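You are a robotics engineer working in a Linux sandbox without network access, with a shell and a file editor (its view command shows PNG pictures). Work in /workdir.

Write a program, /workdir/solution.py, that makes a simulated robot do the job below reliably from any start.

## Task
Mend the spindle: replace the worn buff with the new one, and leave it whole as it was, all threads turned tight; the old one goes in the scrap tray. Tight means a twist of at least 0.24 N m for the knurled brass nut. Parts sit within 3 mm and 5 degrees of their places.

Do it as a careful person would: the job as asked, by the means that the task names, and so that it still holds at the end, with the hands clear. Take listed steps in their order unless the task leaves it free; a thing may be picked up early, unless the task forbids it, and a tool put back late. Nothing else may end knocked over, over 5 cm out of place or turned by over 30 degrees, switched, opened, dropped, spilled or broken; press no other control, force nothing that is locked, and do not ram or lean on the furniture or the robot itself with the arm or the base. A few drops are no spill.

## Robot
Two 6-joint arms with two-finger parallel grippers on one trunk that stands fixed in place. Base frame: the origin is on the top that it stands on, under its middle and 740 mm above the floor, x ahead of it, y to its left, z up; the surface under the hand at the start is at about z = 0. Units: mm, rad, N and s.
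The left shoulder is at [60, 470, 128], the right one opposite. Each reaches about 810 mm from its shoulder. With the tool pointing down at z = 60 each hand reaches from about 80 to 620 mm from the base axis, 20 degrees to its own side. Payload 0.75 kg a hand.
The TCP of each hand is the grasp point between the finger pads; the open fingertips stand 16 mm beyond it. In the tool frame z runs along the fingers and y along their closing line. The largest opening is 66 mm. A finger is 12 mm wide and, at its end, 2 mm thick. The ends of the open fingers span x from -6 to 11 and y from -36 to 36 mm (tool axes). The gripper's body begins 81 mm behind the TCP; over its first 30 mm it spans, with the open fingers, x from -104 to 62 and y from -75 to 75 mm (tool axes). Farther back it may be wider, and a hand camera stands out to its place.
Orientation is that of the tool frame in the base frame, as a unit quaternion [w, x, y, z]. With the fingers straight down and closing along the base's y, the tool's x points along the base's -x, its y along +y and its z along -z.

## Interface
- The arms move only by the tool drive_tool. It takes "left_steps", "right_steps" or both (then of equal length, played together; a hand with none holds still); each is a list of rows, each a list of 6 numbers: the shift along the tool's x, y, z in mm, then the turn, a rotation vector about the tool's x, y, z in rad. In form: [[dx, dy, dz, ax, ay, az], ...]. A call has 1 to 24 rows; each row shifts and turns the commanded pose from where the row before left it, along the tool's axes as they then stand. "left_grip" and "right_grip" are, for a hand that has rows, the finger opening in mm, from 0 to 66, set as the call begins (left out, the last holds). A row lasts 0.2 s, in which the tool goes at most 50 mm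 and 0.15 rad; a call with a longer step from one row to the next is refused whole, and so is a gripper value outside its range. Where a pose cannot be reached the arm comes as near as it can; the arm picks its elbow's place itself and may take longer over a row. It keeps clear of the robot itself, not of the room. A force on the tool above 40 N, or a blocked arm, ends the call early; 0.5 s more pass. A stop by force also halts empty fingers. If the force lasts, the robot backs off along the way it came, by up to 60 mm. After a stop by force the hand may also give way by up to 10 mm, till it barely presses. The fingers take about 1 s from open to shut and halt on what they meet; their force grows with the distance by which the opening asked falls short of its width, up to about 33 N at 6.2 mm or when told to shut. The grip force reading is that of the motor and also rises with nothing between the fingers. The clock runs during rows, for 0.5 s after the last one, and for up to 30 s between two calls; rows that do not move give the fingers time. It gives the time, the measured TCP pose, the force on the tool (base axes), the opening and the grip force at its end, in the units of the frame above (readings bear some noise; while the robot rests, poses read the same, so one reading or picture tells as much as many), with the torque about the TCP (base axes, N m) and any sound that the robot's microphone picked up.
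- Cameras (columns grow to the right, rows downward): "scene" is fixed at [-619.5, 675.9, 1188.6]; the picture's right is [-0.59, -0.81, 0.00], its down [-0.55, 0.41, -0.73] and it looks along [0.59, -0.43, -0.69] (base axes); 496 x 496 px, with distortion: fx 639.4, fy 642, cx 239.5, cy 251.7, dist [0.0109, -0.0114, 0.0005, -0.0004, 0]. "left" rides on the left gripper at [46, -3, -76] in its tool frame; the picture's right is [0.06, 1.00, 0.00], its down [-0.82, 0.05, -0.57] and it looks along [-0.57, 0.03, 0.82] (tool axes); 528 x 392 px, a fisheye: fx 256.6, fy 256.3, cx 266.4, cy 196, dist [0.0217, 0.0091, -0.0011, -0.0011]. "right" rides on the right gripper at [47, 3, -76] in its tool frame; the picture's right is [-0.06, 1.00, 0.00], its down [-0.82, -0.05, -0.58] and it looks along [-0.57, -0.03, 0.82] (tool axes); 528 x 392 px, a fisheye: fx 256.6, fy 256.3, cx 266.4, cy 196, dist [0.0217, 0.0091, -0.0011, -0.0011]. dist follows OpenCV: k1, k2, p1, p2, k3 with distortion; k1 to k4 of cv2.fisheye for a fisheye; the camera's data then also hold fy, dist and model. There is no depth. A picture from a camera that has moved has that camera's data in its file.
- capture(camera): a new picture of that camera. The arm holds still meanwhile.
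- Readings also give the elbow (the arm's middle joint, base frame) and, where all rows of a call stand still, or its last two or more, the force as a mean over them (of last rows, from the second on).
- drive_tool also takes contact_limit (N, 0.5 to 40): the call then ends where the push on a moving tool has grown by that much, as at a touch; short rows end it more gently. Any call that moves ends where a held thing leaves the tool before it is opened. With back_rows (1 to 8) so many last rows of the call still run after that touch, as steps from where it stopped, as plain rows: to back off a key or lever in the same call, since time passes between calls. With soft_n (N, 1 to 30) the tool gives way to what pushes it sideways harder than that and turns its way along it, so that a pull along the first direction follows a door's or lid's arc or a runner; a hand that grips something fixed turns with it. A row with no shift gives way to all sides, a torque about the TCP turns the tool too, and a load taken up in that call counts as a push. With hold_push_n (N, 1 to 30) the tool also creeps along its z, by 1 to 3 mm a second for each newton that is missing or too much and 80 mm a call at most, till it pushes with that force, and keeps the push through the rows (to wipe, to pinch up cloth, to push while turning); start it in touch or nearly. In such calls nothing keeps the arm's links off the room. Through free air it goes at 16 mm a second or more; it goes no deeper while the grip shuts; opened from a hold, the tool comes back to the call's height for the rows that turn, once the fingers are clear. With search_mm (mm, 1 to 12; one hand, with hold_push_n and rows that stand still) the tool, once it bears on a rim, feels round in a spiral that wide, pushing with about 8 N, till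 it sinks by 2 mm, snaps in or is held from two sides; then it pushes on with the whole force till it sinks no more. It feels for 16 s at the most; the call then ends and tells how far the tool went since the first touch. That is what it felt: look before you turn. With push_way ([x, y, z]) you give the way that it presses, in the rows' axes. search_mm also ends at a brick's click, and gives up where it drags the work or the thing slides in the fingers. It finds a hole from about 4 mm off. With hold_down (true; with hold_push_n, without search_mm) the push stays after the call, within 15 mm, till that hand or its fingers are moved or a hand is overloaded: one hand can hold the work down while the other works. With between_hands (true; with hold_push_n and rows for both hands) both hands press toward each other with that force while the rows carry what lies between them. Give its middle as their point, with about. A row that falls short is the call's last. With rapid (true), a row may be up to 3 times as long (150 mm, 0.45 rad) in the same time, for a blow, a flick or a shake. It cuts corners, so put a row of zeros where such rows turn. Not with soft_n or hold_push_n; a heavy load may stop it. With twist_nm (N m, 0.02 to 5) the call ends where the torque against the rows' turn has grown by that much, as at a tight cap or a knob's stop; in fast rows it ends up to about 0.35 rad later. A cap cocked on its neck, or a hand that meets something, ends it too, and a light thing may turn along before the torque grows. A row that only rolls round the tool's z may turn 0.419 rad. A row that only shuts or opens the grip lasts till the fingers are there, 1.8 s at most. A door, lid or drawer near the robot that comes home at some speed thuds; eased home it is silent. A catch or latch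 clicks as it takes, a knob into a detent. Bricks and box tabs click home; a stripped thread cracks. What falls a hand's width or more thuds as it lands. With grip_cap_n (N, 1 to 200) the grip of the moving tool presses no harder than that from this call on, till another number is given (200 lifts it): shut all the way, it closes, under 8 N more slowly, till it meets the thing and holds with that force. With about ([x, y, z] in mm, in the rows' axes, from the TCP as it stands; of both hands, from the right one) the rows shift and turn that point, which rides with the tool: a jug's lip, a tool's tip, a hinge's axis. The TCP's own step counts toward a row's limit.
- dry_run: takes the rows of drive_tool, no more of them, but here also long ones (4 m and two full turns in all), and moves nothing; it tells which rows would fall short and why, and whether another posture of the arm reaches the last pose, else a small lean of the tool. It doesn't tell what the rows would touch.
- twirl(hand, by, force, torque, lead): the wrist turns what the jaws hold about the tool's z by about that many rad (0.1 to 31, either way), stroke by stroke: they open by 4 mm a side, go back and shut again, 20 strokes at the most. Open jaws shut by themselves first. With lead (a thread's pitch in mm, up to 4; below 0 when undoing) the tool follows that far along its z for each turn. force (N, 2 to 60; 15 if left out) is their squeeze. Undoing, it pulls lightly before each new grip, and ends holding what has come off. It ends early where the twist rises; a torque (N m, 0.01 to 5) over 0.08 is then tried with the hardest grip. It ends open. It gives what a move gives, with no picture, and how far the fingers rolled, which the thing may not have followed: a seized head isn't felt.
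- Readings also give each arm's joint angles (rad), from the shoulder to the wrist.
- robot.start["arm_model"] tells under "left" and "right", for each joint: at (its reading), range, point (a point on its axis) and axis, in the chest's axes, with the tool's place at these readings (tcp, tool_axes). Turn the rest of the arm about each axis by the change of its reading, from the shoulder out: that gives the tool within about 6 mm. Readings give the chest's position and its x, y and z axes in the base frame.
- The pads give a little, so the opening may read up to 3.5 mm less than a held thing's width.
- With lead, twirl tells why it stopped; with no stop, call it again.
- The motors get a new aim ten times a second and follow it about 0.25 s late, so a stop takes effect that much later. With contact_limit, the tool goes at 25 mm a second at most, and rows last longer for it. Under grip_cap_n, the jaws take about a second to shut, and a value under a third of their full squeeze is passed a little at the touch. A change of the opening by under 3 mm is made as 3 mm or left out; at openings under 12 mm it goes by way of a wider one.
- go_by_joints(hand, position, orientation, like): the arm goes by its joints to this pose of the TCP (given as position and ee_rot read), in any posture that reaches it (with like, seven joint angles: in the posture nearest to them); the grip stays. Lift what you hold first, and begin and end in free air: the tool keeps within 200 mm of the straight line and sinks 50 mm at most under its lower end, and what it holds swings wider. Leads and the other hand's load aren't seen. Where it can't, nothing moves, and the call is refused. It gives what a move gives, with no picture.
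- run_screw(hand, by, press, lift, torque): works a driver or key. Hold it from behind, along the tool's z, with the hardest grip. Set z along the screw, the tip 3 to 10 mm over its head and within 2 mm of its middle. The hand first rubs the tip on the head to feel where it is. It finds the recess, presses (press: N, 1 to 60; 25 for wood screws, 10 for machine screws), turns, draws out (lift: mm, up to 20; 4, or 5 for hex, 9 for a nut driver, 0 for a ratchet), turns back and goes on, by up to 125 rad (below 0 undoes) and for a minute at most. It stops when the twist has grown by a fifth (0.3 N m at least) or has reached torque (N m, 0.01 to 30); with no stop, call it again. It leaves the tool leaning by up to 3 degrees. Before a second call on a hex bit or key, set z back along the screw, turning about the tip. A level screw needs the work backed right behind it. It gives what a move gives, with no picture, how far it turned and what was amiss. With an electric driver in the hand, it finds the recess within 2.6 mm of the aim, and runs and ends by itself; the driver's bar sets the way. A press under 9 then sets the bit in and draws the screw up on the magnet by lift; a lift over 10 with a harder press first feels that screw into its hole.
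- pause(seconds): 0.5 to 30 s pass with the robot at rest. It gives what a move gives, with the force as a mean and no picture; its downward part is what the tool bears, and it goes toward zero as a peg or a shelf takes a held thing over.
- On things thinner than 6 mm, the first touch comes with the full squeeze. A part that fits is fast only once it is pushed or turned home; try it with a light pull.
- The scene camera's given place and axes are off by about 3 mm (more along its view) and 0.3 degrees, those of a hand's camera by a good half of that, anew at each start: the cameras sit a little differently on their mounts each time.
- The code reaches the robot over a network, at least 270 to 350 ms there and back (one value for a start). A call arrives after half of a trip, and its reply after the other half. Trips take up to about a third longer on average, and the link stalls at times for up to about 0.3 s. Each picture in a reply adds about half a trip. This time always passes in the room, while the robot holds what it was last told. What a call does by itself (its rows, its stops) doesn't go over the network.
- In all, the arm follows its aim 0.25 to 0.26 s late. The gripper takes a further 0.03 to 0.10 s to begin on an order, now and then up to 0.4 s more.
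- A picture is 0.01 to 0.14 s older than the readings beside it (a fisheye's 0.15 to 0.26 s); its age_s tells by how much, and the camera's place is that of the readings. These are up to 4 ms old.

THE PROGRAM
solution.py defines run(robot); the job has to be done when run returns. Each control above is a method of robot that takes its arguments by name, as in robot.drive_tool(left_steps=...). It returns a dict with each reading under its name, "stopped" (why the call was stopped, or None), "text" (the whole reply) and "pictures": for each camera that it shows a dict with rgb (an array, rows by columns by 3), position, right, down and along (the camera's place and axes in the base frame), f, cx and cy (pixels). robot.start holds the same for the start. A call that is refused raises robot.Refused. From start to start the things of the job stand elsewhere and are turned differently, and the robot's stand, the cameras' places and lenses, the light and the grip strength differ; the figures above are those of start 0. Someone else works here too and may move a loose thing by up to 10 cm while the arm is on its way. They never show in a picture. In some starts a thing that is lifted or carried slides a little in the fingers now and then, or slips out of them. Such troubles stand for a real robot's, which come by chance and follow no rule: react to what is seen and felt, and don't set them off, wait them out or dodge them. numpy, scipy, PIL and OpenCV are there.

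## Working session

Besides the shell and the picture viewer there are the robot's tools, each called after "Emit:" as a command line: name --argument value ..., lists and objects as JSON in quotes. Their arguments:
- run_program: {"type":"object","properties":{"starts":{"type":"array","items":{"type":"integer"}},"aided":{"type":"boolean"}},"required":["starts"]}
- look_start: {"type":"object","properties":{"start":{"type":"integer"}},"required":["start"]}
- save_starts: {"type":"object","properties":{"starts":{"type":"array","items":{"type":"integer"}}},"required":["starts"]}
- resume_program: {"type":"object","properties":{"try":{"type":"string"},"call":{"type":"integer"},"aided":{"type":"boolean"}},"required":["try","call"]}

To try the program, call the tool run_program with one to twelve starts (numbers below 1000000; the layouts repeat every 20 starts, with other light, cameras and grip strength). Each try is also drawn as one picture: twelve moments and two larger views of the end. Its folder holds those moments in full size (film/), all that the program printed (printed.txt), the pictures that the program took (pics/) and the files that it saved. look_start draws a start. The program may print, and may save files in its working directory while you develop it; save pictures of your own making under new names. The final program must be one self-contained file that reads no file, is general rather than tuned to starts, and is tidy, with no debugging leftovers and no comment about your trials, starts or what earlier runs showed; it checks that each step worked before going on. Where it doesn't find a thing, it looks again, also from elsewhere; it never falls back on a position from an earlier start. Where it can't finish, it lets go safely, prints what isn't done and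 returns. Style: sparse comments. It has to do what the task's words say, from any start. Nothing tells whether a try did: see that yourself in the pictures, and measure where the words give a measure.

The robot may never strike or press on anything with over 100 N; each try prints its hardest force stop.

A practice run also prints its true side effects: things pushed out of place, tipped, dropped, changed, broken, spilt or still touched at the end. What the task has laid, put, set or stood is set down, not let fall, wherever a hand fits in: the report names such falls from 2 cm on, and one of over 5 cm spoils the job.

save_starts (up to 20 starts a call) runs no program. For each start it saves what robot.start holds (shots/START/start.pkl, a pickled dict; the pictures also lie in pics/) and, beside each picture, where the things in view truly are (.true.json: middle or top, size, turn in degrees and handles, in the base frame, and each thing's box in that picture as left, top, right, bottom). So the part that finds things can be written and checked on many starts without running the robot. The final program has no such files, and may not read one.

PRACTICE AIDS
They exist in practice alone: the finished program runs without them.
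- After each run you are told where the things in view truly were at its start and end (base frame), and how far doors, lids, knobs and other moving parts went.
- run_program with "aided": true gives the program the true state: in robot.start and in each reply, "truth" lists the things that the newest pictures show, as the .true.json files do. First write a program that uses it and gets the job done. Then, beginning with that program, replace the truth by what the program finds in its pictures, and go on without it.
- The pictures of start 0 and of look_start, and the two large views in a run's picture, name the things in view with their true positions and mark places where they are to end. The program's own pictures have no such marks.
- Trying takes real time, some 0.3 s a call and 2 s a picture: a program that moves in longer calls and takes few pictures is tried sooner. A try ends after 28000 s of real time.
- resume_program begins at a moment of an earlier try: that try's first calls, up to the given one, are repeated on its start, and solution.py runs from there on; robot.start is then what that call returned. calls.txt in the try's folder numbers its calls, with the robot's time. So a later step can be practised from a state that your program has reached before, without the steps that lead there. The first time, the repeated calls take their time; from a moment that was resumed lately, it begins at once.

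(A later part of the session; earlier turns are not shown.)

```bash
cd /workdir && head -c 21000 src/e_job.py
```

```text
# ---------------------------------------------------------------- the job

CARRY = SHAFT_TOP + 16
THREAD, LEAD, SWEEP, TIGHT = 10.0, 1.5, 2.8, 0.36
STROKE = LEAD * SWEEP / np.pi
FEELERS = np.vstack([np.zeros((3, 3)), ring_of(1.2)[::4][[0, 3, 1, 4, 2, 5]], ring_of(2.4)[1::3]])
MEETING = np.array([220.0, 0, 330])
SWINGS = (0.0, 0.5, -0.5, 1.0, -1.0, 1.5, -1.5)


class Job:
    def __init__(self, robot):
        self.robot = robot
        self.arms = self.left, self.right = Arm(robot, "left"), Arm(robot, "right")
        self.stack, self.new = make_parts()
        self.nut, self.worn = self.stack[-1], self.stack[0]
        self.parts = self.stack + [self.new]
        self.spindle = self.foot = self.tray = self.busy = self.first_place = None
        self.nut_home = self.nut.seat
        self.red = tray_cells(View(robot.start["pictures"]["scene"]))
        self.trained, self.clutter, self.steps = [], [], []

    def run(self):
        self.survey()
        self.new.arm, self.worn.arm = self.arms
        upper = self.stack[1:]
        if apart(self.new.place, self.left.shoulder) < NEAREST[self.new.pitch]:
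            self.steps = [(Job.park, self.new)]
        self.steps += [(Job.park, part) for part in upper[::-1]] + [(Job.scrap, self.worn)]
        self.steps += [(Job.mount, part) for part in [self.new] + upper]
        self.finish()

    def finish(self):
        while self.steps:
            self.bring(*self.steps[0])
            self.steps.pop(0)
        mark(self, "tighten")  #dev
        self.tighten(self.nut.arm)
        self.use(None)

    def bring(self, deliver, part):
        """Take a part up and deliver it. One that slips is looked for and taken up again."""
        part.arm = part.arm or self.arm_for(part)
        for _ in range(8):
            mark(self, part.name, deliver.__name__, part.arm.side)  #dev
            try:
                self.fetch(part, deliver is not Job.park)
                if deliver(self, self.busy, part):
                    return
            except Slipped as slip:
                print(slip)
                mark(self, "slipped")  #dev
                self.recover(slip.arm, part, slip.where)
                if deliver is Job.mount and part in self.stack or deliver is Job.scrap and self.in_tray(part):
                    return
        raise Trouble(f"the {part.name} does not stay in the fingers")

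    def arm_for(self, part):
        """The arm nearer the spindle, unless the other one reaches it well and has more room for the part."""
        near, far = sorted(self.arms, key=lambda arm: apart(arm.shoulder, self.foot))
        if not self.serves(far, part):
            return near
        return max((near, far), key=lambda arm: min(self.free_spot(part, (arm, Hold.on(part)))[1], 18))

    def serves(self, arm, part):
        return arm.solve(Hold.on(part), self.foot + UP * CARRY + 20 * arm.outward(self.foot)) is not None

    def fetch(self, part, proper):
        """Get the part into a hand; if proper, into its own arm's and with its own grip."""
        if part.arm.held is part:  #dev
            return  #dev
        if part in self.stack:
            self.use(part.arm)
            return self.unscrew(part.arm) if part is self.nut else self.draw_off(part.arm, part)
        for _ in range(10):
            take = self.pick if part.up[2] > 0 else self.flip if part.radius > 30 else self.turn_over
            if not take(part):
                self.find(self.busy, part, part.place, 150, [self.busy.look()])
                continue
            if part is not self.worn and self.serves(self.busy, part):
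                part.arm = self.busy
            if not proper or self.busy is part.arm and part.arm.hold.suits(part):
                return
            self.park(self.busy, part)
        raise Trouble(f"there is no good grip on the {part.name}")

    def recover(self, arm, part, lost):
        """Find a part that has left the fingers, on the shaft or on the table."""
        arm.let_go(part.opening)
        if part.seat == SHOULDER + sum(p.height for p in self.stack) and apart(lost, self.foot) < 180:
            z = part.seat + THREAD * (part is self.nut)
            self.use(part.arm)
            self.travel(part.arm, self.foot + UP * max(z + 25, SHAFT_TOP - 70), Hold.on(part))
            if self.on_shaft(part.arm, part, z) is not None:
                return self.stack.append(part)
        self.find(self.busy, part, lost, 300)

    # ------------------------------------------------------------ finding things

    def survey(self):
        """Look over the table with both hands, and find the spindle, the new buff and the tray."""
        for arm in self.arms:
            arm.sync()
            shots = []
            for heading in (75, 45, 15):
                arm.stand_by(heading)
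                shots.append(arm.shoot())
            arm.calibrate([self.robot.start["pictures"][arm.side]] + [picture for picture, _ in shots])
            arm.views = [arm.develop(*shot) for shot in shots]
        self.find_spindle()
        self.find_tray(self.right.views)
        self.find_new_buff()
        note("survey", self.foot, self.new.place, self.tray)  #dev

    def find_spindle(self):
        bodies, sightings = spindle_bodies(self.stack), []
        for arm in self.arms:
            for view in chain(arm.views, [] if sightings else self.lookouts(arm, (60, 90, 30))):
                fits = [fit_resting(view, bodies, frame(p=p), 15, 0.075) for _, p in scan(view, bodies, [250, 0, 0], 250)[:3]]
                fit = max(fits, key=lambda f: f.support * (f.count > 600), default=None)
                if fit and fit.support > 0.6 and fit.count > 600:
                    sightings.append((arm, view, fit))
                    break
        if not sightings:
            raise Trouble("the spindle was not found")
        self.foot = np.mean([apply(view.pose, fit.pose[:3, 3]) for _, view, fit in sightings], 0) * [1, 1, 0]
        self.spindle = frame(p=self.foot)
        for arm, view, fit in sightings:
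            arm.learn(self.spindle, fit, view.q)

    def find_tray(self, views=()):
        seen = []
        for view in chain(views, self.lookouts(self.right, (75, 45, 15, 90, 60, 30, -10))):
            seen.append(self.right.reckon_again(view))
            self.tray = tray_middle(seen, self.worn.place) if len(seen) >= 3 else None
            if self.tray is not None:
                return
        raise Trouble("the scrap tray was not found")

    def lookouts(self, arm, headings):
        for heading in headings:
            self.use(arm, train=False)
            self.rise(arm)
            arm.stand_by(heading)
            yield self.view_past_load(arm)

    def close_views(self, arm, around):
        """Pictures from above a stretch of the table, then from farther off."""
        out, far = arm.outward(around), apart(around, arm.shoulder)
        for back, aside in ((120, 0), (60, 90), (60, -90), (200, 0)):
            target = arm.shoulder * [1, 1, 0] + out * np.clip(far - back, 210, 440) + np.cross(UP, out) * aside
            self.use(arm)
            self.travel(arm, target + UP * 240, Hold.pitched(0))
            yield arm.look()
        yield from self.lookouts(arm, (75, 45, 15))

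    def find_new_buff(self):
        """It stands apart from the spindle, with bare table about it."""
        part, bodies = self.new, [(self.new.shape, frame())]
        more = chain(self.lookouts(self.left, (60, 30, 0, 90, -20)), self.lookouts(self.right, (75, 45, 15)))
        for view in chain(map(self.left.reckon_again, self.left.views), more):
            for _, place in [f for f in scan(view, bodies, [200, 150, 0], 300) if apart(f[1], self.foot) > 60][:8]:
                M = self.confirm(view, part, place)
                if M is not None and view.share(view.painted(WOOD), M[:3, 3] + ring_of(part.radius + 20)) > 0.4:
                    part.place = self.first_place = M[:3, 3]
                    return
        raise Trouble("the new buff was not found")

    def find(self, arm, part, around, reach, views=()):
        """Search for a part within reach of a point, however it lies."""
        around, decoys = around * [1, 1, 0], []
        for view in chain(views, self.close_views(arm, around), self.close_views(self.other(arm), around)):
            if self.search(view, part, around, reach, decoys):
                decoys.append(part.place)
                if self.inspect(part):
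                    note("found", part.name, part.place, "lean %.0f" % lean(part.up), "off by", part.place - around)  #dev
                    return
        raise Trouble(f"the {part.name} was not found")

    def inspect(self, part):
        """Make sure of a part from close above. One that stands on its rim is pushed over."""
        for _ in range(5):
            part.place, part.up = (part.place + part.up * part.height / 2) * [1, 1, 0], UP
            if not self.approach(part, max(2 * part.radius - part.tips + 15, 45)):
                break
            if not self.search(self.busy.look(), part, part.place, 50):
                break
            if abs(part.up[2]) > 0.5:
                return True
            self.topple(self.busy, part)
        part.place = None
        return False

    def search(self, view, part, around, reach, decoys=()):
        """Whether the picture shows the part among the other things. Notes how it lies."""
        known = [(p, along(p.up, p.place)) for p in self.others(part)]
        for other, M in known + [(p, frame(p=self.foot + UP * p.seat)) for p in self.stack]:
            if apart(M[:3, 3], around) > 12:
                view.screen(other.shape, inv(view.pose) @ M)
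        allowed = (self.heights(self.arms, part) < 36) & (apart(TABLE, around) < reach)
        allowed &= sum(apart(TABLE, place) < 25 for place in decoys) < 2
        if part.paint == RED:
            allowed &= apart(TABLE, self.tray) > 125
        fit = fit_fallen(view, part, allowed)
        fit and snap("x", view, [(part.shape, frame())], fit.pose)  #dev
        part.rest_at(view.pose @ fit.pose if fit else None)
        return part.place is not None

    def sight(self, arm, view=None):
        """Find the spindle in a picture and learn from it. Gives its pose as the arm reckons from here, or None."""
        view, bodies = view or arm.look(), spindle_bodies(self.stack)
        M, J = arm.expect(self.spindle, arm.q)
        spread = 4 * J @ arm.doubt @ J.T + np.diag([1.5] * 3 + [0.006] * 3) ** 2
        for reach in (0, 8, 30):
            fit = Fit(view, bodies, best_aim(view, bodies, M, reach) if reach else M, spread, M)
            if fit.support > 0.68 or reach == 8 and fit.support > 0.55:
                break
        note("sight", "%.2f/%d" % (fit.support, fit.count), view.pose[:3, :3] @ (apply(fit.pose, UP * 170) - apply(M, UP * 170)), "q45", arm.q[3:5], reach)  #dev
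        snap("s", view, bodies, fit.pose)  #dev
        if fit.support < 0.5 or fit.count < 40:
            return None
        if abs(arm.q[4]) > 0.25:
            arm.learn(self.spindle, fit, arm.q)
        return view.pose @ fit.pose

    def on_shaft(self, arm, part, z, doubt=2.0):
        """The middle of the part's underside, if it is seen on the shaft at about height z; else None."""
        view, bodies = arm.look(), [(part.shape, frame())]
        C = inv(view.pose)
        view.screens.append((SHAFT, C @ self.spindle))
        fits = [Fit(view, bodies, C @ frame(p=self.foot + UP * (z + dz)), spread_in(C, (1, 1, 3), [0.01] * 3),
                    widths=(2, 1.5, 1.2, 1.2)) for dz in doubt * np.array([0, -1, 1, -2, 2])]
        fit = max(fits, key=lambda f: f.support)
        place = apply(view.pose, fit.pose[:3, 3])
        note("on shaft", part.name, "%.2f/%d" % (fit.support, fit.count), place - self.foot, "hand", arm.where() - place, "exp %.1f" % z)  #dev
        snap("n", view, bodies, fit.pose)  #dev
        return place if fit.support > 0.5 else None

    def confirm(self, view, part, place, doubt=10.0):
        """The part's pose, if it rests about at place; else None."""
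        fit = fit_resting(view, [(part.shape, frame())], along(part.up, place), doubt, doubt / 200)
        M = view.pose @ fit.pose
        note("confirm", part.name, "%.2f/%d" % (fit.support, fit.count), M[:3, 3] - place, "z %.1f tilt %.1f" % (M[2, 3], lean(M[:3, 2], part.up))) if fit.support > 0.4 or doubt < 10 else 0  #dev
        snap("t", view, [(part.shape, frame())], fit.pose)  #dev
        return M if fit.support > 0.6 and fit.count > 3 * part.radius and lean(M[:3, 2], part.up) < 10 else None

    def spot(self, arm, part):
        """Look from close by whether a part is still about at its place, and note just how it lies."""
        view, bodies = arm.look(), [(part.shape, frame())]
        M = self.confirm(view, part, part.place, 5)
        if M is None:
            aimed = view.pose @ best_aim(view, bodies, inv(view.pose) @ along(part.up, part.place), 30)
            M = self.confirm(view, part, aimed[:3, 3], 8)
        if M is not None:
            part.rest_at(M)
        return M is not None

    def view_past_load(self, arm, view=None):
        view = view or arm.look()
        if arm.held:
            view.screen(arm.held.shape, inv(arm.mount) @ along(arm.hold.axis, arm.hold.point))
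        return view

    def check_hold(self, arm):
        """Measure how the part sits in the fingers. Gives the picture, with the part as a thing in the way."""
        view, part = arm.look(), arm.held
        fit = fit_held(view, part, arm.mount, arm.hold)
        T = arm.mount @ fit.pose
        note("held", part.name, "%.2f/%d" % (fit.support, fit.count), T[:3, 3] - arm.hold.point, np.degrees(np.cross(arm.hold.axis, T[:3, 2])), "gap", arm.gap)  #dev
        snap("h", view, [(part.shape, frame())], fit.pose)  #dev
        if fit.support > 0.5:
            arm.hold = arm.hold.but(point=T[:3, 3], axis=T[:3, 2])
        elif part.soft and fit.support < 0.3:
            raise Slipped(arm, part)
        return self.view_past_load(arm, view)

    def in_tray(self, part):
        return part.place is not None and apart(part.place, self.tray) < 55 and abs(part.up[2]) > 0.95

    # ------------------------------------------------------------ room on the table

    def others(self, part):
        """The other parts that are off the spindle."""
        return [p for p in self.parts if p.name != part.name and p.place is not None]

    def heights(self, arms, part):
        """How high things other than part may stand on each cell. What has not been seen bare counts as tall."""
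        views = [arm.reckon_again(view) for arm in arms for view in arm.views]
        bare = np.any([view.cells(view.painted(WOOD)) for view in views], 0) | (apart(TABLE, self.first_place) < 70)
        bare = cv2.morphologyEx(bare.astype(np.uint8), cv2.MORPH_CLOSE, np.ones((3, 3), np.uint8)) > 0
        heights = np.where(bare, 0, 280.0)
        low = [(arm.shoulder, 200, TRAY_RIM) for arm in self.arms] + [(self.tray, 135, TRAY_RIM), (self.foot, 110, 14)]
        for middle, radius, height in low:
            heights[~bare & (apart(TABLE, middle) < radius)] = height
        things = [(place, 50, TRAY_RIM) for place in self.clutter + [self.tray]]
        things += [(self.foot, 8, SHAFT_TOP), (self.foot, 28, SHOULDER)]
        things += [(self.foot, p.radius, p.seat + p.height) for p in self.stack]
        things += [(p.place, p.radius, p.height) for p in self.others(part)]
        for middle, radius, height in things:
            heights = np.maximum(heights, height * (apart(TABLE, middle) < radius))
        return heights

    def room(self, heights, arm, part, hold, places):
        """How far the open hand stays from other things, when it is about the part at each of the places."""
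        out = unit((places - arm.shoulder) * [1, 1, 0]) @ rot(UP * hold.swing).T
        aside, room = np.cross(UP, out), np.inf
        for *middle, radius in hand_balls(part.opening):
            d = hold.axes @ (middle - hold.point)
            under = places + out * d[0] + aside * d[1]
            clear = distance_from(heights > max(places[..., 2].max(), 0) + max(d[2] - radius - 5, 3))
            room = np.minimum(room, at_cells(clear, under) - radius)
        return room

    def free_spot(self, part, *hands):
        """A place on bare table that each of these arms can serve with its hold, and the room there."""
        heights, cells = self.heights({arm for arm, _ in hands}, part), TABLE.reshape(-1, 3)
        far = np.array([apart(cells, arm.shoulder) for arm, _ in hands])
        room = [at_cells(distance_from(heights > 0), cells) - max(part.radius, 30) - 5]
        room += [self.room(heights, arm, part, hold, cells) for arm, hold in hands]
        room += [apart(cells, p.place) - part.radius - 45 for p in self.others(part)]
        room += [far.min(0) - NEAREST[part.pitch] - 15, apart(cells, self.foot) - part.radius - 90, cells[:, 0]]
        room = np.min(room, 0)
        merit = 4 * np.minimum(room, 22) - apart(cells, self.foot) / 4 - far[-1] / 20
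        usable = np.flatnonzero((room > -5) & (far.max(0) < 680))
        for k in usable[np.argsort(-merit[usable])][::3]:
            if all(arm.solve(hold, cells[k] + UP * CARRY + 20 * arm.outward(cells[k])) is not None for arm, hold in hands):
                note("spot", hands[0][0].side, cells[k], "room %.0f" % room[k])  #dev
                return cells[k], room[k]
        return None, 0

    def grips(self, arm, part, swing):
        """The holds for a part on the table with the hand turned aside by swing, and how awkward each is."""
        if part.pitch != RIM_PITCH:
            for pitch in part.pitches:
                awkward = 4 * (pitch != part.pitch) + 6 * (pitch > 20 and (swing != 0) + (part.pitch <= 20))
                yield awkward, Hold.on(part, pitch, swing).but(up=part.up)
            return
        out = arm.outward(part.place, swing)
        rim = part.up * (part.height - part.width) - part.radius * unit(out - part.up * (out @ part.up))
        tip = np.array([out, np.cross(UP, out), UP]) @ (rim + 11 * out - 7 * UP)
        for way in (1, -1) if part.place[2] + tip[2] > 3 else ():
            hold = Hold.edgewise(RIM_PITCH, way, swing)
            yield 0, hold.but(point=[4.3, -way * part.opening / 2, 16.5] - tip @ hold.axes)

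    def best_hold(self, arm, part):
        """The way to grip a part on the table that has room and keeps nearest to the part's own; None if none has."""
        heights, ways = self.heights([arm], part), []
        for swing in SWINGS:
            for awkward, hold in self.grips(arm, part, swing):
                room = self.room(heights, arm, part, hold, part.place)
                if room > -20:
                    ways.append((max(0, 8 - room) + 8 * abs(swing) + awkward, len(ways), hold))
        for cost, _, hold in sorted(ways):
            if arm.can_take(hold, part.place + UP * CARRY, part.place + hold.up * 45, part.place - UP * 3):
                note("way", arm.side, "%.0f deg" % (180 - lean(hold.axis)), hold.swing, "cost %.0f" % cost)  #dev
                return cost, hold
        return np.inf, None

    # ------------------------------------------------------------ getting about

    def other(self, arm):
        return self.right if arm is self.left else self.left

    def use(self, arm, train=True):
        """Send the other arm out of the way. An arm's first use begins with a few looks at the spindle."""
        if self.busy not in (None, arm):
            self.rise(self.busy)
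            self.busy.stand_by()
        self.busy = arm
        if arm and train and arm not in self.trained:
            self.trained.append(arm)
            for back, z, pitch in ((120, 280, 10), (90, 135, 35), (50, 215, 20)):
                target = self.foot - back * arm.outward(self.foot) + UP * z
                holds = [Hold.pitched(p) for p in range(pitch, 60, 8)]
                arm.move(target, hold=next((h for h in holds if arm.solve(h, target + UP * 15) is not None), holds[-1]))
                arm.views.append(arm.look())
                self.sight(arm, arm.views[-1])

    def rise(self, arm):
        for _ in range(3):
            if arm.where()[2] < CARRY - 5:
                above = np.r_[arm.where()[:2], CARRY]
                if arm.reach(arm.hold, above, arm.q) is None:
                    arm.swing(arm.dipped(CARRY))
                else:
                    arm.move(above)

    def travel(self, arm, target, hold=None):
        """Go to target: straight if it is near by, else up, across and down."""
        hold, here = hold or arm.hold, arm.where()
        high = max(target[2], here[2])
        if apart(here, target) > 60 or hold.axis @ arm.hold.axis < 0.98 or hold.swing != arm.hold.swing:
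            self.rise(arm)
            high = max(target[2], CARRY)
        for _ in range(3):
            if arm.move(np.r_[target[:2], high], hold=hold):
                break
        if high > target[2
```

```bash
cd /workdir && tail -c +21001 src/e_job.py
```

```text
] + 1 and apart(arm.where(), target) < 25:
            arm.move(target)

    # ------------------------------------------------------------ on the table

    def approach(self, part, height):
        """Bring an open hand above a part: that of its own arm, unless that has no room. False if neither can."""
        ways = {}
        for arm in (part.arm, self.other(part.arm)):
            if not ways or ways[part.arm][0] > 20:
                self.use(arm)
                ways[arm] = self.best_hold(arm, part)
        arm = min(ways, key=lambda arm: ways[arm][0])
        if ways[arm][1] is not None:
            self.use(arm)
            self.travel(arm, part.place + ways[arm][1].up * height, ways[arm][1])
            arm.grip(part.opening)
        return ways[arm][1] is not None

    def pick(self, part):
        """Take a part from the table. False if it is not at its place or the grip fails."""
        if not self.approach(part, 45):
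            raise Trouble(f"neither hand can get at the {part.name}")
        arm = self.busy
        if not self.spot(arm, part):
            return False
        arm.move(part.place + part.up * 18, pace=12)
        if not self.spot(arm, part):
            return False
        arm.move(part.place, pace=8, contact_limit=20)
        arm.settle(part.place, 1.5, 1.0, 2)
        state(arm, part.place, "at")  #dev
        if not arm.take_hold(part):
            arm.let_go(part.opening)
            arm.move(arm.where() + part.up * 45, pace=12)
            return False
        part.rest_at(None)
        arm.move(arm.where() + arm.hold.up * 25, pace=8)
        arm.hold = arm.hold.but(up=UP)
        self.check_hold(arm)
        return True

    def flip(self, part):
        """Take a disc that lies upside down by its rim, roll the wrist half a turn and lay it down again."""
        twin = part.overturned()
        if not self.approach(twin, 70):
            raise Trouble(f"neither hand can get at the {part.name}")
        arm = self.busy
        out, way = arm.outward(twin.place, arm.hold.swing), arm.hold.side[0]
        arm.move(twin.place - 22 * out + 70 * UP, twin.place - 22 * out + 12 * UP, pace=12)
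        if not self.spot(arm, twin):
            return False
        arm.move(twin.place - 22 * out, pace=6, contact_limit=20)
        arm.settle(twin.place - 22 * out, 2, 1.5, 2)
        arm.move(twin.place, pace=6, contact_limit=20)
        state(arm, twin.place, "under")  #dev
        arm.move(twin.place + 8 * out + 20 * UP, pace=5, gap=twin.width + 12)
        if not arm.take_hold(twin):
            arm.let_go(twin.opening)
            arm.move(arm.where() - 35 * out, pace=8)
            return False
        part.rest_at(None)
        arm.move(arm.where() + UP * 220)
        # The far rim meets the table first, and the near one follows the lower finger down.
        hold = Hold.edgewise(RIM_PITCH + 6, -way)
        hold.point = np.array([4.3, way * twin.width / 2, 6 + 2 * part.radius]) - part.radius * hold.axes[0]
        spot = self.free_spot(twin, (arm, hold))[0]
        spot = twin.place * [1, 1, 0] if spot is None else spot
        arm.swing(arm.line(hold, [twin.place + UP * 220], 999)[-1])
        arm.hold = hold
        self.travel(arm, spot + UP * 20)
        arm.move(spot, pace=5, contact_limit=12)
        state(arm, spot, "laid")  #dev
        part.place = spot
        arm.let_go(66)
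        arm.move(arm.where() - 35 * arm.outward(spot), pace=5)
        return False

    def topple(self, arm, part):
        """Push a part that stands on its rim over onto its underside."""
        out, touch = unit(part.up * [1, 1, 0]), part.place + UP * 0.65 * part.radius
        start, end = touch + out * (part.height + 16), touch - out * (0.4 * part.radius + 8)
        arm.grip(0)
        arm.move(start + UP * 30, start, hold=arm.hold.but(point=FINGER_CORNER - [5, 0, 0]), pace=10)
        arm.settle(start, 2.5, 1.5)
        arm.move(end, pace=5, contact_limit=20)
        arm.move(arm.where() + UP * 60)
        part.place, part.up = part.place - out * part.radius, UP

    def turn_over(self, part):
        """Take up a part that lies upside down and pass it to the other hand. False if it lies there again."""
        twin = part.overturned()
        if not self.pick(twin):
            return False
        giver, taker = self.busy, self.other(self.busy)
        self.use(taker)
        try:
            passed = self.pass_over(giver, taker, part)
        finally:
            part.rest_at(None)
            for arm in (giver, taker):
                arm.move(arm.where() + arm.hold.up * 50, pace=12)
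                arm.hold = arm.hold.but(up=UP, roll=0.0)
            for arm in (giver, taker):
                arm.stand_by()
        if passed:
            self.check_hold(taker)
        else:
            self.use(giver)
            self.park(giver, twin)
            part.place = twin.place
        return passed

    def pass_over(self, giver, taker, part):
        """The hands meet fingertips to fingertips, with their closing lines crossed."""
        up = unit(taker.shoulder - giver.shoulder)
        taker.stand_by()
        taker.grip(part.opening)
        giver.hold, taker.hold = giver.hold.swung(0).but(up=-up), Hold.on(part, 0).but(up=up)
        part.place, part.up = MEETING - up * part.height, up
        q = taker.solve(taker.hold, part.place + up * 60)
        offers = [giver.solve(giver.hold.but(roll=roll), MEETING) for roll in np.linspace(-1.6, 1.6, 17)]
        giver.swing(min(offers, key=lambda offer: abs(giver.pose(offer)[:3, 1] @ taker.pose(q)[:3, 1])))
        giver.hold.roll = giver.q[5]
        taker.swing(q)
        for gap in (35, 15, 0):
            if not self.spot(taker, part):
                return False
            taker.move(part.place + part.up * gap, hold=taker.hold.but(up=part.up), pace=8, contact_limit=20)
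        taker.settle(part.place, 1.5, 1.5, 2)
        state(taker, part.place, "at")  #dev
        if not taker.take_hold(part):
            taker.let_go(part.opening)
            return False
        giver.let_go(giver.held.opening)
        return True

    def lower(self, arm, target):
        """Go down till the held part is at target or rests. Gives how far above target it stopped."""
        for depth in (0, 2, 2, 2):
            free = arm.move(target - UP * depth, pace=5, learn=False, contact_limit=20)
            state(arm, target, "lowered")  #dev
            if arm.where()[2] < target[2] + 3 or free and depth:
                break
        return arm.where()[2] - target[2]

    def set_down(self, arm, part, spot):
        """Lower the part from above onto a spot and let go. False if something is in the way."""
        arm.move(spot + UP * 15, pace=12)
        self.check_hold(arm)
        if self.lower(arm, spot) > 9:
            return False
        part.place = arm.where()
        arm.let_go(part.opening)
        arm.move(arm.where() + UP * 45, pace=12)
        return True

    def park(self, arm, part):
        for _ in range(5):
            spot, _ = self.free_spot(part, (arm, arm.hold.swung(0)), (part.arm, Hold.on(part)))
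            if spot is None:
                break
            self.travel(arm, spot + UP * CARRY, arm.hold.swung(0))
            view = self.check_hold(arm)
            near = apart(TABLE, spot) < part.radius + 20
            taken = near & view.cells(~view.painted(WOOD))
            note("spot seen", (near & view.cells(~view.mask)).sum(), "of", near.sum(), "taken", taken.sum())  #dev
            snap("f", view, [(part.shape, frame())], inv(view.pose) @ frame(p=spot))  #dev
            if taken.sum() < 0.1 * near.sum() + 10 and self.set_down(arm, part, spot):
                if not self.spot(arm, part):
                    self.find(arm, part, part.place, 150)
                return True
            self.clutter.append(TABLE[taken].mean(0) if taken.any() else spot)
        raise Trouble(f"there is no clear place for the {part.name}")

    def tray_moved(self):
        """Whether the fixed camera shows red about the tray where it has shown none before."""
        red = tray_cells(View(self.robot.capture(camera="scene")["pictures"]["scene"]))
        strays = red & (distance_from(self.red) > 8) & (apart(TABLE, self.tray) < 250)
        note("tray", red.sum(), "before", self.red.sum(), "strays", strays.sum())  #dev
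        self.red |= red
        return strays.sum() > 25

    def scrap(self, arm, part):
        for _ in range(5):
            spot = self.tray + UP * TRAY_FLOOR
            holds = (arm.hold.swung(swing) for swing in sorted(SWINGS, key=lambda s: (s < 0, abs(s))))
            hold = next((h for h in holds if arm.can_take(h, spot + UP * CARRY, spot - UP * 8)), None)
            if hold is None:
                raise Trouble("the scrap tray is out of reach")
            self.travel(arm, spot + UP * 50, hold)
            if not self.tray_moved() and self.set_down(arm, part, spot):
                if not self.spot(arm, part) or self.tray_moved():
                    self.find(arm, part, part.place, 150)
                    self.find_tray()
                return self.in_tray(part)
            self.find_tray()
        raise Trouble(f"the {part.name} could not be put into the tray")

    # ------------------------------------------------------------ on the shaft

    def draw_off(self, arm, part):
        self.travel(arm, self.foot + UP * (CARRY - 3), Hold.on(part))
        arm.grip(part.opening)
        self.sight(arm)
        for _ in range(4):
            arm.move(self.foot + UP * (part.seat + 18), pace=15)
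            seen = self.sight(arm)
            seat = apply(self.spindle if seen is None else seen, UP * part.seat)
            arm.move(seat, pace=8)
            arm.settle(seat, 1.5, 1.0, 2)
            state(arm, seat, "at")  #dev
            if arm.take_hold(part):
                self.stack.pop()
                if self.lift_off(arm, seat):
                    return self.check_hold(arm)
                self.lower(arm, seat)
                self.stack.append(part)
            arm.let_go(part.opening)
        raise Trouble(f"the {part.name} does not come off")

    def lift_off(self, arm, seat):
        """Draw the held part up along the shaft. False if it sticks."""
        way = seat + UP * 18, self.foot + UP * max(SHAFT_TOP - 10, seat[2] + 18), self.foot + UP * CARRY
        arm.move(*way, pace=8, learn=False)
        state(arm, self.foot, "lifted")  #dev
        if "force" not in arm.stop:
            self.rise(arm)
        return arm.where()[2] > SHAFT_TOP + 6

    def sight_tip(self, arm, part, side):
        """Look past the held part at the shaft's tip. Gives the posture and the tip's place in the camera."""
        aside = np.cross(UP, arm.outward(self.foot)) * side * (part.radius + 16)
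        self.travel(arm, self.foot + aside + UP * CARRY, arm.hold.swung(0))
        view = self.check_hold(arm)
        seen = self.sight(arm, view)
        if seen is None:
            return []
        C = inv(view.pose)
        fit = Fit(view, TIP, C @ seen, spread_in(C, (0.7, 0.7, 0.05), [0.0003] * 3), widths=(2, 1.5, 1.2))
        tip = apply(fit.pose if fit.support > 0.6 else C @ seen, UP * SHAFT_TOP)
        note("tip", "%.2f" % fit.support, apply(view.pose, tip) - apply(seen, UP * SHAFT_TOP), apply(arm.pose() @ arm.mount, tip) - self.foot)  #dev
        snap("p", view, TIP, fit.pose)  #dev
        return [(arm.q, tip)]

    def find_shaft(self, arm, part):
        """Bring the bore down onto the shaft; after a miss, look again and try close by. None if the grip is askew."""
        out = arm.outward(self.foot)
        side = 1 if np.cross(out, arm.where() - self.foot)[2] > 0 else -1
        sightings, early = [], 0.0
        for k, feeler in enumerate(FEELERS @ rot(-UP * arm.bearing(self.foot))):
            sightings += self.sight_tip(arm, part, side * (-1) ** k)
            if not arm.hold.suits(part):
                return None
            tips = [apply(arm.pose(q) @ arm.mount, tip) for q, tip in sightings] or [self.foot + UP * SHAFT_TOP]
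            seen = np.mean(tips, 0)
            # A touch that comes early shows how far the pictures are off along the line of sight.
            tip = seen + early * (UP - 0.6 * out)
            aim = tip + feeler - 0.4 * out
            arm.move(aim + UP * 11, pace=12)
            arm.poise(aim - UP, 6)
            state(arm, seen, "hover")  #dev
            depth = tip[2] - arm.dip(tip[2] - 3.5)
            state(arm, seen, "  dip")  #dev
            if 0.3 < depth < 2.5:
                depth = tip[2] - arm.dip(tip[2] - 5.5)
                state(arm, seen, "  dip")  #dev
            if depth >= 2.5:
                return tip
            early = np.clip(early - depth, 0, 2.5)
            arm.dip(tip[2] + 8)
        raise Trouble(f"the {part.name} does not go onto the shaft")

    def mount(self, arm, part):
        """Put the held part on the shaft: on its seat or, for the nut, on the start of the thread."""
        tip = self.find_shaft(arm, part)
        if tip is None:
            self.park(arm, part)
            return False
        z = part.seat + THREAD * (part is self.nut)
        if part is self.nut:
            arm.dip(tip[2] - 5.5)
        elif self.lower(arm, tip + UP * (z - SHAFT_TOP)) > 15:
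            raise Trouble(f"the {part.name} does not go down to its seat")
        arm.let_go(part.opening)
        arm.move(arm.where() + UP * 15, pace=8, hold=Hold.on(part))
        place = self.on_shaft(arm, part, z)
        if place is None:
            raise Slipped(arm, part)
        self.stack.append(part)
        if abs(place[2] - z) > 3:
            raise Trouble(f"the {part.name} does not sit on its seat")
        return True

    # ------------------------------------------------------------ the nut

    def regrip_nut(self, arm, roll, z):
        """Open, wind the wrist to roll and centre the fingers on the nut, whose underside is about at z."""
        nut, arm.held = self.nut, None
        if apart(arm.where(Hold.on(nut)), self.foot) > 3.5:
            arm.grip(nut.opening)
            arm.move(self.foot + UP * z, hold=Hold.on(nut).but(roll=arm.q[5]), pace=8)
        arm.roll(roll - arm.wound(), nut.opening - 4)
        arm.hold = Hold.on(nut).but(roll=arm.q[5])
        place = self.on_shaft(arm, nut, z)
        note("yaw", yaw())  #dev
        place = self.foot + UP * z if place is None else place
        arm.settle(place, 1.2, 1.2, 2)
        return place[2]

    def unscrew(self, arm):
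        nut = self.nut
        self.travel(arm, self.foot + UP * (CARRY - 3), Hold.on(nut))
        arm.grip(nut.opening - 6)
        self.sight(arm)
        z = nut.seat + THREAD * nut.loose
        arm.move(self.foot + UP * z, pace=8)
        for stroke in range(14):
            z = self.regrip_nut(arm, SWEEP, z)
            if not stroke and not nut.loose:
                self.nut_home = z
            z += STROKE
            arm.roll(-2 * SWEEP, 0)
            state(arm, self.foot, "stroke")  #dev
            if z > self.nut_home + THREAD - 3:
                if arm.slide(7) > 2 and arm.slide(7) > 2:
                    break
                state(arm, self.foot, "  pulled")  #dev
                arm.send([arm.rest()])
        else:
            raise Trouble("the nut does not come off")
        arm.held, nut.loose = self.stack.pop(), True
        arm.slide(CARRY - arm.where()[2])
        arm.roll(-arm.wound())
        arm.hold = Hold.on(nut)
        self.check_hold(arm)

    def tighten(self, arm):
        """Start the nut in a light grip, run it down, slowly near its seat, and turn on till it twice holds the twist."""
        z, met, proofs = self.nut_home + THREAD, False, 0
        self.travel(arm, self.foot + UP * z, Hold.on(self.nut))
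        for _ in range(26):
            z = self.regrip_nut(arm, -SWEEP, z)
            left = z - self.nut_home
            starting = left > THREAD - 1.2
            arm.grip(0, grip_cap_n=8 if starting and not met else 200)
            if not met:
                if starting:
                    arm.send([arm.rest(arm.dipped(arm.where()[2] - 3))])
                met = not arm.roll(2 * SWEEP, step=0.41 if left > STROKE + 1.2 else 0.12, twist_nm=0.12)
                state(arm, self.foot, "stroke " + arm.stop[:60])  #dev
                z = max(z - STROKE, self.nut_home)
            elif left > THREAD / 2:
                met = False
                arm.roll(-0.2)
            else:
                met = not arm.roll(0.7, step=0.03, twist_nm=TIGHT - 0.05 * proofs) and "torque" in arm.stop
                state(arm, self.foot, "firm " + arm.stop[:60])  #dev
                proofs = proofs + 1 if met else 0
                if proofs == 2:
                    break
        else:
            raise Trouble("the nut does not come tight")
        arm.roll(-arm.wound(), self.nut.opening)
        arm.hold = Hold.on(self.nut)
        place = self.on_shaft(arm, self.nut, self.nut_home)
        note("yaw", yaw())  #dev
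        if place is None or abs(place[2] - self.nut_home) > 1.5:
            raise Trouble("the nut is tight, but does not bear on the flange")

    # ------------------------------------------------------------ giving up

    def withdraw(self):
        """Set down what is held, open the hand and take it away."""
        arm = self.busy
        if arm is None:
            return
        if arm.held and apart(arm.where(), self.foot) > 15 or arm.held and arm.where()[2] > SHAFT_TOP:
            with suppress(Trouble, self.robot.Refused):
                self.park(arm, arm.held)
        with suppress(Trouble, self.robot.Refused):
            if arm.held:
                arm.slide(-arm.where()[2], contact_limit=12)
        with suppress(Trouble, self.robot.Refused):
            arm.let_go(66)
            arm.slide(20)
            self.use(None)


def run(robot):
    job = Job(robot)
    try:
        job.run()
    except (Trouble, robot.Refused) as trouble:
        note("FAILED", trouble, where(trouble))  #dev
        print(f"Stopped: {trouble}.")
        print("Not done:", ", ".join([f"{step.__name__} the {part.name}" for step, part in job.steps] + ["tighten the nut"]))
        job.withdraw()
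```

```bash
cd /workdir && cat dev/exp.py && cat dev/build.py && cat dev/t24.py dev/t25.py dev/views.py dev/t.sh
```

```text
from core import *
from rec import note, state, snap, mark
def fresh(a):
    a.lag=np.array([DROOP+FRICTION,DROOP-FRICTION])
def lift1(j):
    a=j.left; p=j.parts[3]; fresh(a); s=j.foot+UP*p.seat
    state(a,s,'open')
    a.grip(0,grip_cap_n=10); state(a,s,'cap10'); note(a.reply['left_gripper_force'])
    j.check_hold(a,p)
    for k in range(8):
        a.slide(4,4); state(a,s,'up')
    j.check_hold(a,p)
def reshape(j):
    st,new=make_parts()
    for p,q in zip(j.parts,st+[new]):
        for k in ('shape','radius','width','height','opening','tips','pitch','soft'): setattr(p,k,getattr(q,k))
def steps(a,s,zs,tag='up'):
    for z in zs:
        q=a.solve(a.hold,s+UP*z,a.q); way=np.sign(a.solve(a.hold,s+UP*(z+(1 if zs[-1]>zs[0] else -1)),q)-q)*[0,1,1,0,1,0]
        ok=a.send([a.rest(q)+way*a.load(q)*(a.lag[0]-a.lag[1])/2]); state(a,s,tag+' %d'%z)
        if not ok: break
def lift2(j):
    reshape(j); a=j.left; p=j.parts[3]; fresh(a); s=j.foot+UP*p.seat
    a.grip(0,grip_cap_n=10); state(a,s,'cap10'); note(a.reply['left_gripper_force'])
    j.check_hold(a,p)
    steps(a,s,range(3,72,4))
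    j.check_hold(a,p)
def squash(j,a,p):
    v=a.look(); C=inv(a.mount); M=C@along(a.hold.axis,a.hold.point); R=[]
    for sy in np.arange(.86,1.001,.01):
        b=[(p.shape,np.diag([1,sy,1,1.]))]
        f=Fit(v,b,best_aim(v,b,M,10),spread_in(C,(3,1,3),(.03,.12,.03)),widths=(4,3,2,1.5,1.2)); R.append((f.support,sy,f,b))
    R.sort(key=lambda r:-r[0]); f=R[0][2]; T=a.mount@f.pose
    note('squash',[np.round(r[:2],2) for r in R[:4]],T[:3,3]-a.hold.point,np.degrees(np.cross(a.hold.axis,T[:3,2])),'gap',a.gap,'gf',a.reply[a.side+'_gripper_force'])
def lift3(j):
    reshape(j); a=j.left; p=j.parts[3]; fresh(a); s=j.foot+UP*p.seat
    a.grip(0,grip_cap_n=2); state(a,s,'cap2'); squash(j,a,p)
    a.grip(0); state(a,s,'cap2'); squash(j,a,p)
    steps(a,s,range(3,72,6))
    squash(j,a,p)
    for c in (1.5,3,4,5,2):
        a.grip(0,grip_cap_n=c); note('cap',c); squash(j,a,p)
def ins(j,a,p,offs):
    o=a.outward(j.foot); t=np.cross(UP,o)
    for k,(x,y) in enumerate(offs):
        a.move(j.foot+UP*(SHAFT_TOP+8),pace=8)
        if k%3==0: j.sight(a,j.check_hold(a,p))
        a.poise(j.foot+o*x+t*y+UP*(SHAFT_TOP-1),5)
        state(a,j.foot,'hover %s %s'%(x,y))
        for z in (173,170,167):
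            a.dip(z); state(a,j.foot,'  dip %d'%z)
        a.dip(180)
def ins1(j):
    reshape(j); a=j.left; p=j.parts[3]; a.held=p; j.stack=j.stack[:3]
    ins(j,a,p,[(0,0),(0,0),(.7,0),(0,.7),(-1.2,0),(0,-1.2),(2,0)])
import rec
def tn():
    t=[t for t in rec.REC.truth if 'nut' in t['name']]
    return {k:t[0][k] for k in t[0] if k not in ('name','size','box')} if t else None
def nut1(j):
    a=j.left; nut=j.nut; fresh(a)
    tip=j.find_shaft(a,nut)
    a.dip(tip[2]-6); state(a,tip,'pressed')
    a.roll(SWEEP); state(a,j.foot,'half turn')
    z=172
    for k in range(9):
        z=j.regrip_nut(a,-SWEEP,z); note(tn()); 
        a.grip(0,grip_cap_n=8)
        if k<2: a.send([a.rest(a.dipped(a.where()[2]-3))])
        ok=a.roll(2*SWEEP,twist_nm=.2); state(a,j.foot,'stroke %d'%k); z-=STROKE
        if not ok or z<161: break
    j.regrip_nut(a,-1,max(z,162)); note(tn())
def nut2(j):
    a=j.left
    a.grip(0,grip_cap_n=200); state(a,j.foot,'grip'); note(a.reply['left_gripper_force'])
    for sgn,n in ((-1,14),(1,30)):
      for k in range(n):
        a.roll(sgn*.02); m=a.reply['left_moment'][2]; q=a.q[5]; txt=''
        if k%2: a.shoot(); txt=tn()['yaw']
        note(k,'Mz',m,'q6 %.3f'%q,'lag %.3f'%offset(a.command,a.chain(a.q)[0])[5],'gap',a.gap,txt)
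def nut3(j):
    a=j.left
    for sgn,n in ((1,40),(-1,16)):
      for k in range(n):
        a.roll(sgn*.04); m=a.reply['left_moment'][2]; q=a.q[5]; txt=''
        if k%2: a.shoot(); txt=tn()['yaw']
        note(k,'Mz',m,'q6 %.3f'%q,'gap',a.gap,txt)

def steps_(a,n,d,tag):
    out=[]
    for k in range(n):
        a.roll(d); m=a.reply[a.side+'_moment'][2]; w=a.wound(); a.shoot()
        out.append('%.2f/%d/%d/%.1f'%(-m,np.degrees(w),tn()['yaw'],a.gap))
    note(tag,' '.join(out))
def nut4(j):
    j.survey(); nut=j.nut; a=nut.arm=j.arm_for(nut); j.use(a)
    j.travel(a,j.foot+UP*(CARRY-3),Hold.on(nut)); a.grip(nut.opening-6); j.sight(a); a.move(j.foot+UP*162,pace=8)
    j.regrip_nut(a,0,162); note('YAW0',tn()['yaw'],a.side)
    a.grip(0,grip_cap_n=200); note('grip',a.gap,a.reply[a.side+'_gripper_force'])
    steps_(a,14,-.07,'UNDO')
    a.roll(-1.0); j.regrip_nut(a,-SWEEP,162); note('YAW',tn()['yaw'])
    a.grip(0,grip_cap_n=8); a.roll(2*SWEEP,twist_nm=.15); note('LIGHT',a.stop,a.wound(),a.gap)
    j.regrip_nut(a,-1,162); note('YAW',tn()['yaw'])
    a.grip(0,grip_cap_n=200); note('grip',a.gap,a.reply[a.side+'_gripper_force'])
    a.roll(3.5,step=.15,twist_nm=.38); note('FIRM',a.stop,a.wound(),a.gap)
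    j.regrip_nut(a,-1,162); note('YAW',tn()['yaw'])
    a.grip(0,grip_cap_n=200)
    steps_(a,14,-.07,'UNDO')
    j.regrip_nut(a,-1,162); note('YAW',tn()['yaw'])
    a.grip(0,grip_cap_n=200)
    steps_(a,30,.07,'DO')
    j.regrip_nut(a,0,162); note('YAW',tn()['yaw'])
    a.grip(0,grip_cap_n=200)
    steps_(a,16,-.07,'UNDO')
    a.grip(52)

def nut5(j):
    j.survey(); nut=j.nut; a=nut.arm=j.arm_for(nut); j.use(a)
    j.travel(a,j.foot+UP*(CARRY-3),Hold.on(nut)); a.grip(nut.opening-6); j.sight(a); a.move(j.foot+UP*162,pace=8)
    import core
    for back in (5.6,2.3,3.9):
        z=j.regrip_nut(a,SWEEP,162); note('YAW0',tn()['yaw'],a.side)
        if back==5.6: j.nut_home=z
        a.grip(0,grip_cap_n=200)
        steps_(a,6,-.07,'UNDO')
        a.roll(-back+.42); j.regrip_nut(a,0,163); core.THREAD=2.0
        core.THREAD=2.5; j.tighten(a); a.shoot(); note('YAW',tn()['yaw'])
    a.grip(0,grip_cap_n=200)
    steps_(a,6,-.07,'UNDO')
    a.grip(52)

def slip1(j):
    part=j.steps[0][1]
    j.recover(j.busy,part,j.busy.where()); mark(j,'recovered')
    j.fetch(part,True); mark(j,'fetched')
    j.park(j.busy,part); j.use(None)
def slipall(j):
    part=j.steps[0][1]
    j.recover(j.busy,part,j.busy.where()); mark(j,'recovered')
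    j.finish()

def truth_of(part):
    import rec
    key={'new buff':'buff','worn buff':'worn buff'}.get(part.name,part.name)
    return [([int(c) for c in t['centre']],t['tilt']) for t in rec.REC.truth or [] if (t['name']==key if 'buff' in key else key in t['name'])]
def planar(a,point,target,theta):
    from scipy.optimize import least_squares
    o=a.outward(target); t=np.radians(theta); want=-np.cos(t)*UP+np.sin(t)*o
    q0=a.zero[0]+(a.bearing(target)-a.heading)*np.sign(a.axes[0,2])
    Q=lambda x: np.array([x[0],x[1],x[2],0,x[3],0])
    f=lambda x: np.r_[apply(a.pose(Q(x)),point)-target,100*(a.pose(Q(x))[:3,2]-want)]
    r=least_squares(f,[q0,0.2,2.2,0.5-t]); return Q(r.x)
def throw(j,part,theta,rng):
    part.pitches=[0]
    ok=j.pick(part); part.pitches=list(PADS)
    if not ok: return False
    a=j.busy; H=j.heights(j.arms,part); cells=TABLE.reshape(-1,3); far=apart(cells,a.shoulder)
    tall=distance_from(H>40); anyt=distance_from(H>0); out=unit((cells-a.shoulder)*[1,1,0])
    c=np.min([at_cells(tall,cells-out*k) for k in (0,60,120,180,240)],0)
    ok=np.flatnonzero((far>440)&(far<560)&(cells[:,0]>90)&(cells[:,0]<330))
    spot=cells[ok[np.argmax(np.minimum(at_cells(anyt,cells[ok]),60)+3*np.minimum(c[ok],85)+rng.uniform(0,10,len(ok)))]]
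    z=130+max(0,theta-90)*2.6; p=a.hold.point
    j.rise(a); a.stand_by()
    a.swing(planar(a,p,spot+UP*360,theta),planar(a,p,spot+UP*z,theta)); note('at drop',a.where(),a.q,a.stop)
    a.let_go(66); a.swing(planar(a,p,spot+UP*(z+20),theta-25),planar(a,p,spot+UP*330,60))
    a.hold=Hold.pitched(0); a.stand_by()
    a.look(); note('DROPPED',part.name,theta,spot,truth_of(part))
    j.lost=spot; mark(j,'dropped',part.name)
    return True
def drops(j):
    import rec
    rng=np.random.default_rng(int(abs(j.left.q[0]*1e5+j.right.q[1]*1e6))%99991)
    j.survey(); j.new.arm,j.worn.arm=j.arms
    for part in j.stack[:0:-1]:
        j.bring(Job.park,part)
        try:
            if throw(j,part,rng.choice([85,100,110,120]),rng):
                j.recover(j.busy,part,j.lost); note('RECOVERED',part.name,part.place+part.up*part.height/2,'%.0f'%lean(part.up),truth_of(part))
                mark(j,'recovered',part.name)
                j.bring(Job.park,part); note('PARKED',part.name,truth_of(part))
        except Trouble as e:
            note('FAILED',part.name,e,rec.where(e),truth_of(part)); j.withdraw()
    j.use(None)

def cycle(j,part,theta,rng):
    import rec
    try:
        if throw(j,part,theta,rng):
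            j.recover(j.busy,part,j.lost); note('RECOVERED',part.name,part.place+part.up*part.height/2,'%.0f'%lean(part.up),truth_of(part))
            mark(j,'recovered',part.name)
            j.bring(Job.park,part); note('PARKED',part.name,truth_of(part))
        return True
    except Trouble as e:
        note('FAILED',part.name,e,rec.where(e)[-3:],truth_of(part)); j.withdraw()
def drops2(j):
    rng=np.random.default_rng(int(abs(j.left.q[0]*1e5+j.right.q[1]*1e6))%99991)
    j.survey(); j.new.arm,j.worn.arm=j.arms
    for k in range(2):
        if not cycle(j,j.new,rng.choice([95,105,115]),rng): break
    j.use(None)
import glob,sys,re,os
code=''.join(open(f).read() for f in sorted(glob.glob('/workdir/src/*.py')))
open('/workdir/dev/core.py','w').write(code+'\nfrom rec import note, snap, state, mark, where, yaw\n')
if 'final' in sys.argv:
    open('/workdir/solution.py','w').write(''.join(l for l in code.splitlines(True) if not l.rstrip().endswith('#dev')))
else:
    a=sys.argv[1:]
    if len(a)==1: a=['',0,a[0]]
    if a and a[0] and not os.path.exists(f'/workdir/runs/{a[0]}/state_{a[1]}.pkl'): os.system(f'python3 /workdir/dev/freeze.py {a[0]} {a[1]}')
    open('/workdir/solution.py','w').write(f'''import sys; sys.path.insert(0,'/workdir/dev')
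import rec
def run(robot):
    rec.guarded(robot,{a[0] if a else None!r},{int(a[1]) if a else 0},{a[2] if a[2:] else None!r})
''')
from views import *
import time
rows=[]
for d in [x for p in sys.argv[2:] for x in sorted(glob.glob('/workdir/runs/'+p))]:
    run=d.split('/')[-1]; want={}; part=None; cnt=0
    for l in open(d+'/trace.txt'):
        n=int(l[1:].split()[0])
        m=re.search(r'== (?:dropped )?(nut|flange|burnisher|spacer|brush|new buff|worn buff)',l)
        if m and m[1]!=part: part=m[1]; cnt=0
        if 'fallen' in l and part:
            cnt+=1
            if cnt<=14: want[n]=part
    for n,job,arm,view,truth in captures(run,lambda n:n in want):
        p=[q for q in job.parts if q.name==want[n]][0]
        if p in job.stack: job.stack.remove(p)
        for q in job.parts:
            if q is not p and q not in job.stack and q.name in truth and truth[q.name][1] in (0,180):
                q.up=UP*(1 if truth[q.name][1]==0 else -1); q.place=truth[q.name][0]-q.up*q.height/2
        t0=time.time(); ok=job.search(view,p,np.array([200.,0,0]),450)
        c,t=truth.get(p.name,(None,None))
        def err(M):
            if c is None: return 999,999
            l=lean(M[:3,2]); 
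            return np.linalg.norm(apply(M,UP*p.height/2)-c), min(abs(l-t),abs(180-l-t)) if p.name=='spacer' else abs(l-t)
        vis=c is not None and view.sees(c+ring_of(p.radius*.7))[0].mean()
        e=err(along(p.up,p.place)) if ok else None
        rows.append((run,n,p.name,vis,t,e,[(f.support,f.count,i,o,*err(view.pose@f.pose),*(view.pose@f.pose)[:3,3]) for f,i,o in view.fits],time.time()-t0))
pickle.dump(rows,open(sys.argv[1],'wb'))
import pickle,sys,collections,numpy as np
rows=[r for f in ('/tmp/a.pkl','/tmp/b.pkl') for r in pickle.load(open(f,'rb'))]
C=collections.defaultdict(collections.Counter); bad=[]; I=collections.defaultdict(list)
for run,n,name,vis,t,e,fits,dt in rows:
    k='none' if e is None and vis<.6 else 'MISS' if e is None else 'FALSE' if e[0]>35 else 'TILT' if e[1]>15 else 'ok'
    if k=='FALSE' and t is None and fits[0][0]>.7 and fits[0][3]<.03: k='ok?'
    if k[:2]=='ok': I[name].append(min(fits,key=lambda f:abs(f[4]-e[0]))[2])
    C[name][k]+=1
    if k.isupper():
        good=[f for f in fits if f[4]<25 and f[5]<15]
        pick=sorted([f for f in fits if e and f[2]>.45 and f[3]<.15],key=lambda f:abs(f[4]-e[0]))
        fmt=lambda f:'%.2f/%d %.2f/%.2f e%d/%d (%d %d %d)'%f
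        bad.append(f'{k} {run[9:]}@{n} {name} vis{vis:.1f} t{t} | {fmt(pick[0]) if pick else ""} | {fmt(good[0]) if good else ""}')
for k,v in C.items(): print(k,dict(v),np.percentile(I[k],[0,10,50]).round(2))
print('time',np.mean([r[-1] for r in rows]),max(r[-1] for r in rows))
print('\n'.join(sorted(bad)[:int(sys.argv[1])]))
import sys; sys.path.insert(0,'/workdir/dev')
import rec, core, numpy as np, pickle, glob, re
from core import *
core.note=core.snap=lambda *a,**k:None
KEY={'buff':'new buff','worn buff':'worn buff','round horsehair brush':'brush','spindle spacer':'spacer','felt burnisher':'burnisher','clamping flange':'flange','knurled brass nut':'nut'}
def captures(run,want=lambda n:True):
    start,calls=pickle.load(open(f'/workdir/runs/{run}/calls.pkl','rb'))
    states=sorted(int(re.findall(r'state_(\d+)',f)[0]) for f in glob.glob(f'/workdir/runs/{run}/state_*.pkl'))
    first=eval(open(f'/workdir/runs/{run}/plan.txt').read())[1]
    foot=[t['centre'] for t in start.get('truth',[]) if t['name']=='worn buff']
    cur=None; last=None
    for k,(name,kw,r) in enumerate(calls):
        n=first+k+1
        if isinstance(r,dict) and 'left_position' in r: last=r
        if name!='capture' or kw['camera']=='scene' or not want(n): continue
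        s=[x for x in states if x>=n]
        s=s[0] if s else states[-1]
        p=[x for x in states if x<n]
        if not p: continue
        if cur!=(s,p[-1]):
            job=rec.thaw(run,p[-1],None); later=rec.thaw(run,s,None); cur=(s,p[-1])
            for a,b in zip(job.arms,later.arms): a.error=b.error; a.views=b.views
        arm=getattr(job,kw['camera']); arm.take(last)
        view=arm.develop(r['pictures'][arm.side],arm.q)
        shift=(job.foot-np.array(foot[0],float))*[1,1,0] if foot else 0
        truth={KEY[t['name']]:(np.array(t['centre'],float)+shift,t['tilt']) for t in r.get('truth') or [] if t['name'] in KEY and 'centre' in t}
        yield n,job,arm,view,truth
t () 
{ 
    awk -v a=$2 -v b=$3 '{n=substr($1,2)+0} n>=a && n<=b' runs/$1/trace.txt | sed -E 's/ +/ /g; s/\. / /g; s/\.\]/]/g' | cut -c1-${4:-170}
}
```

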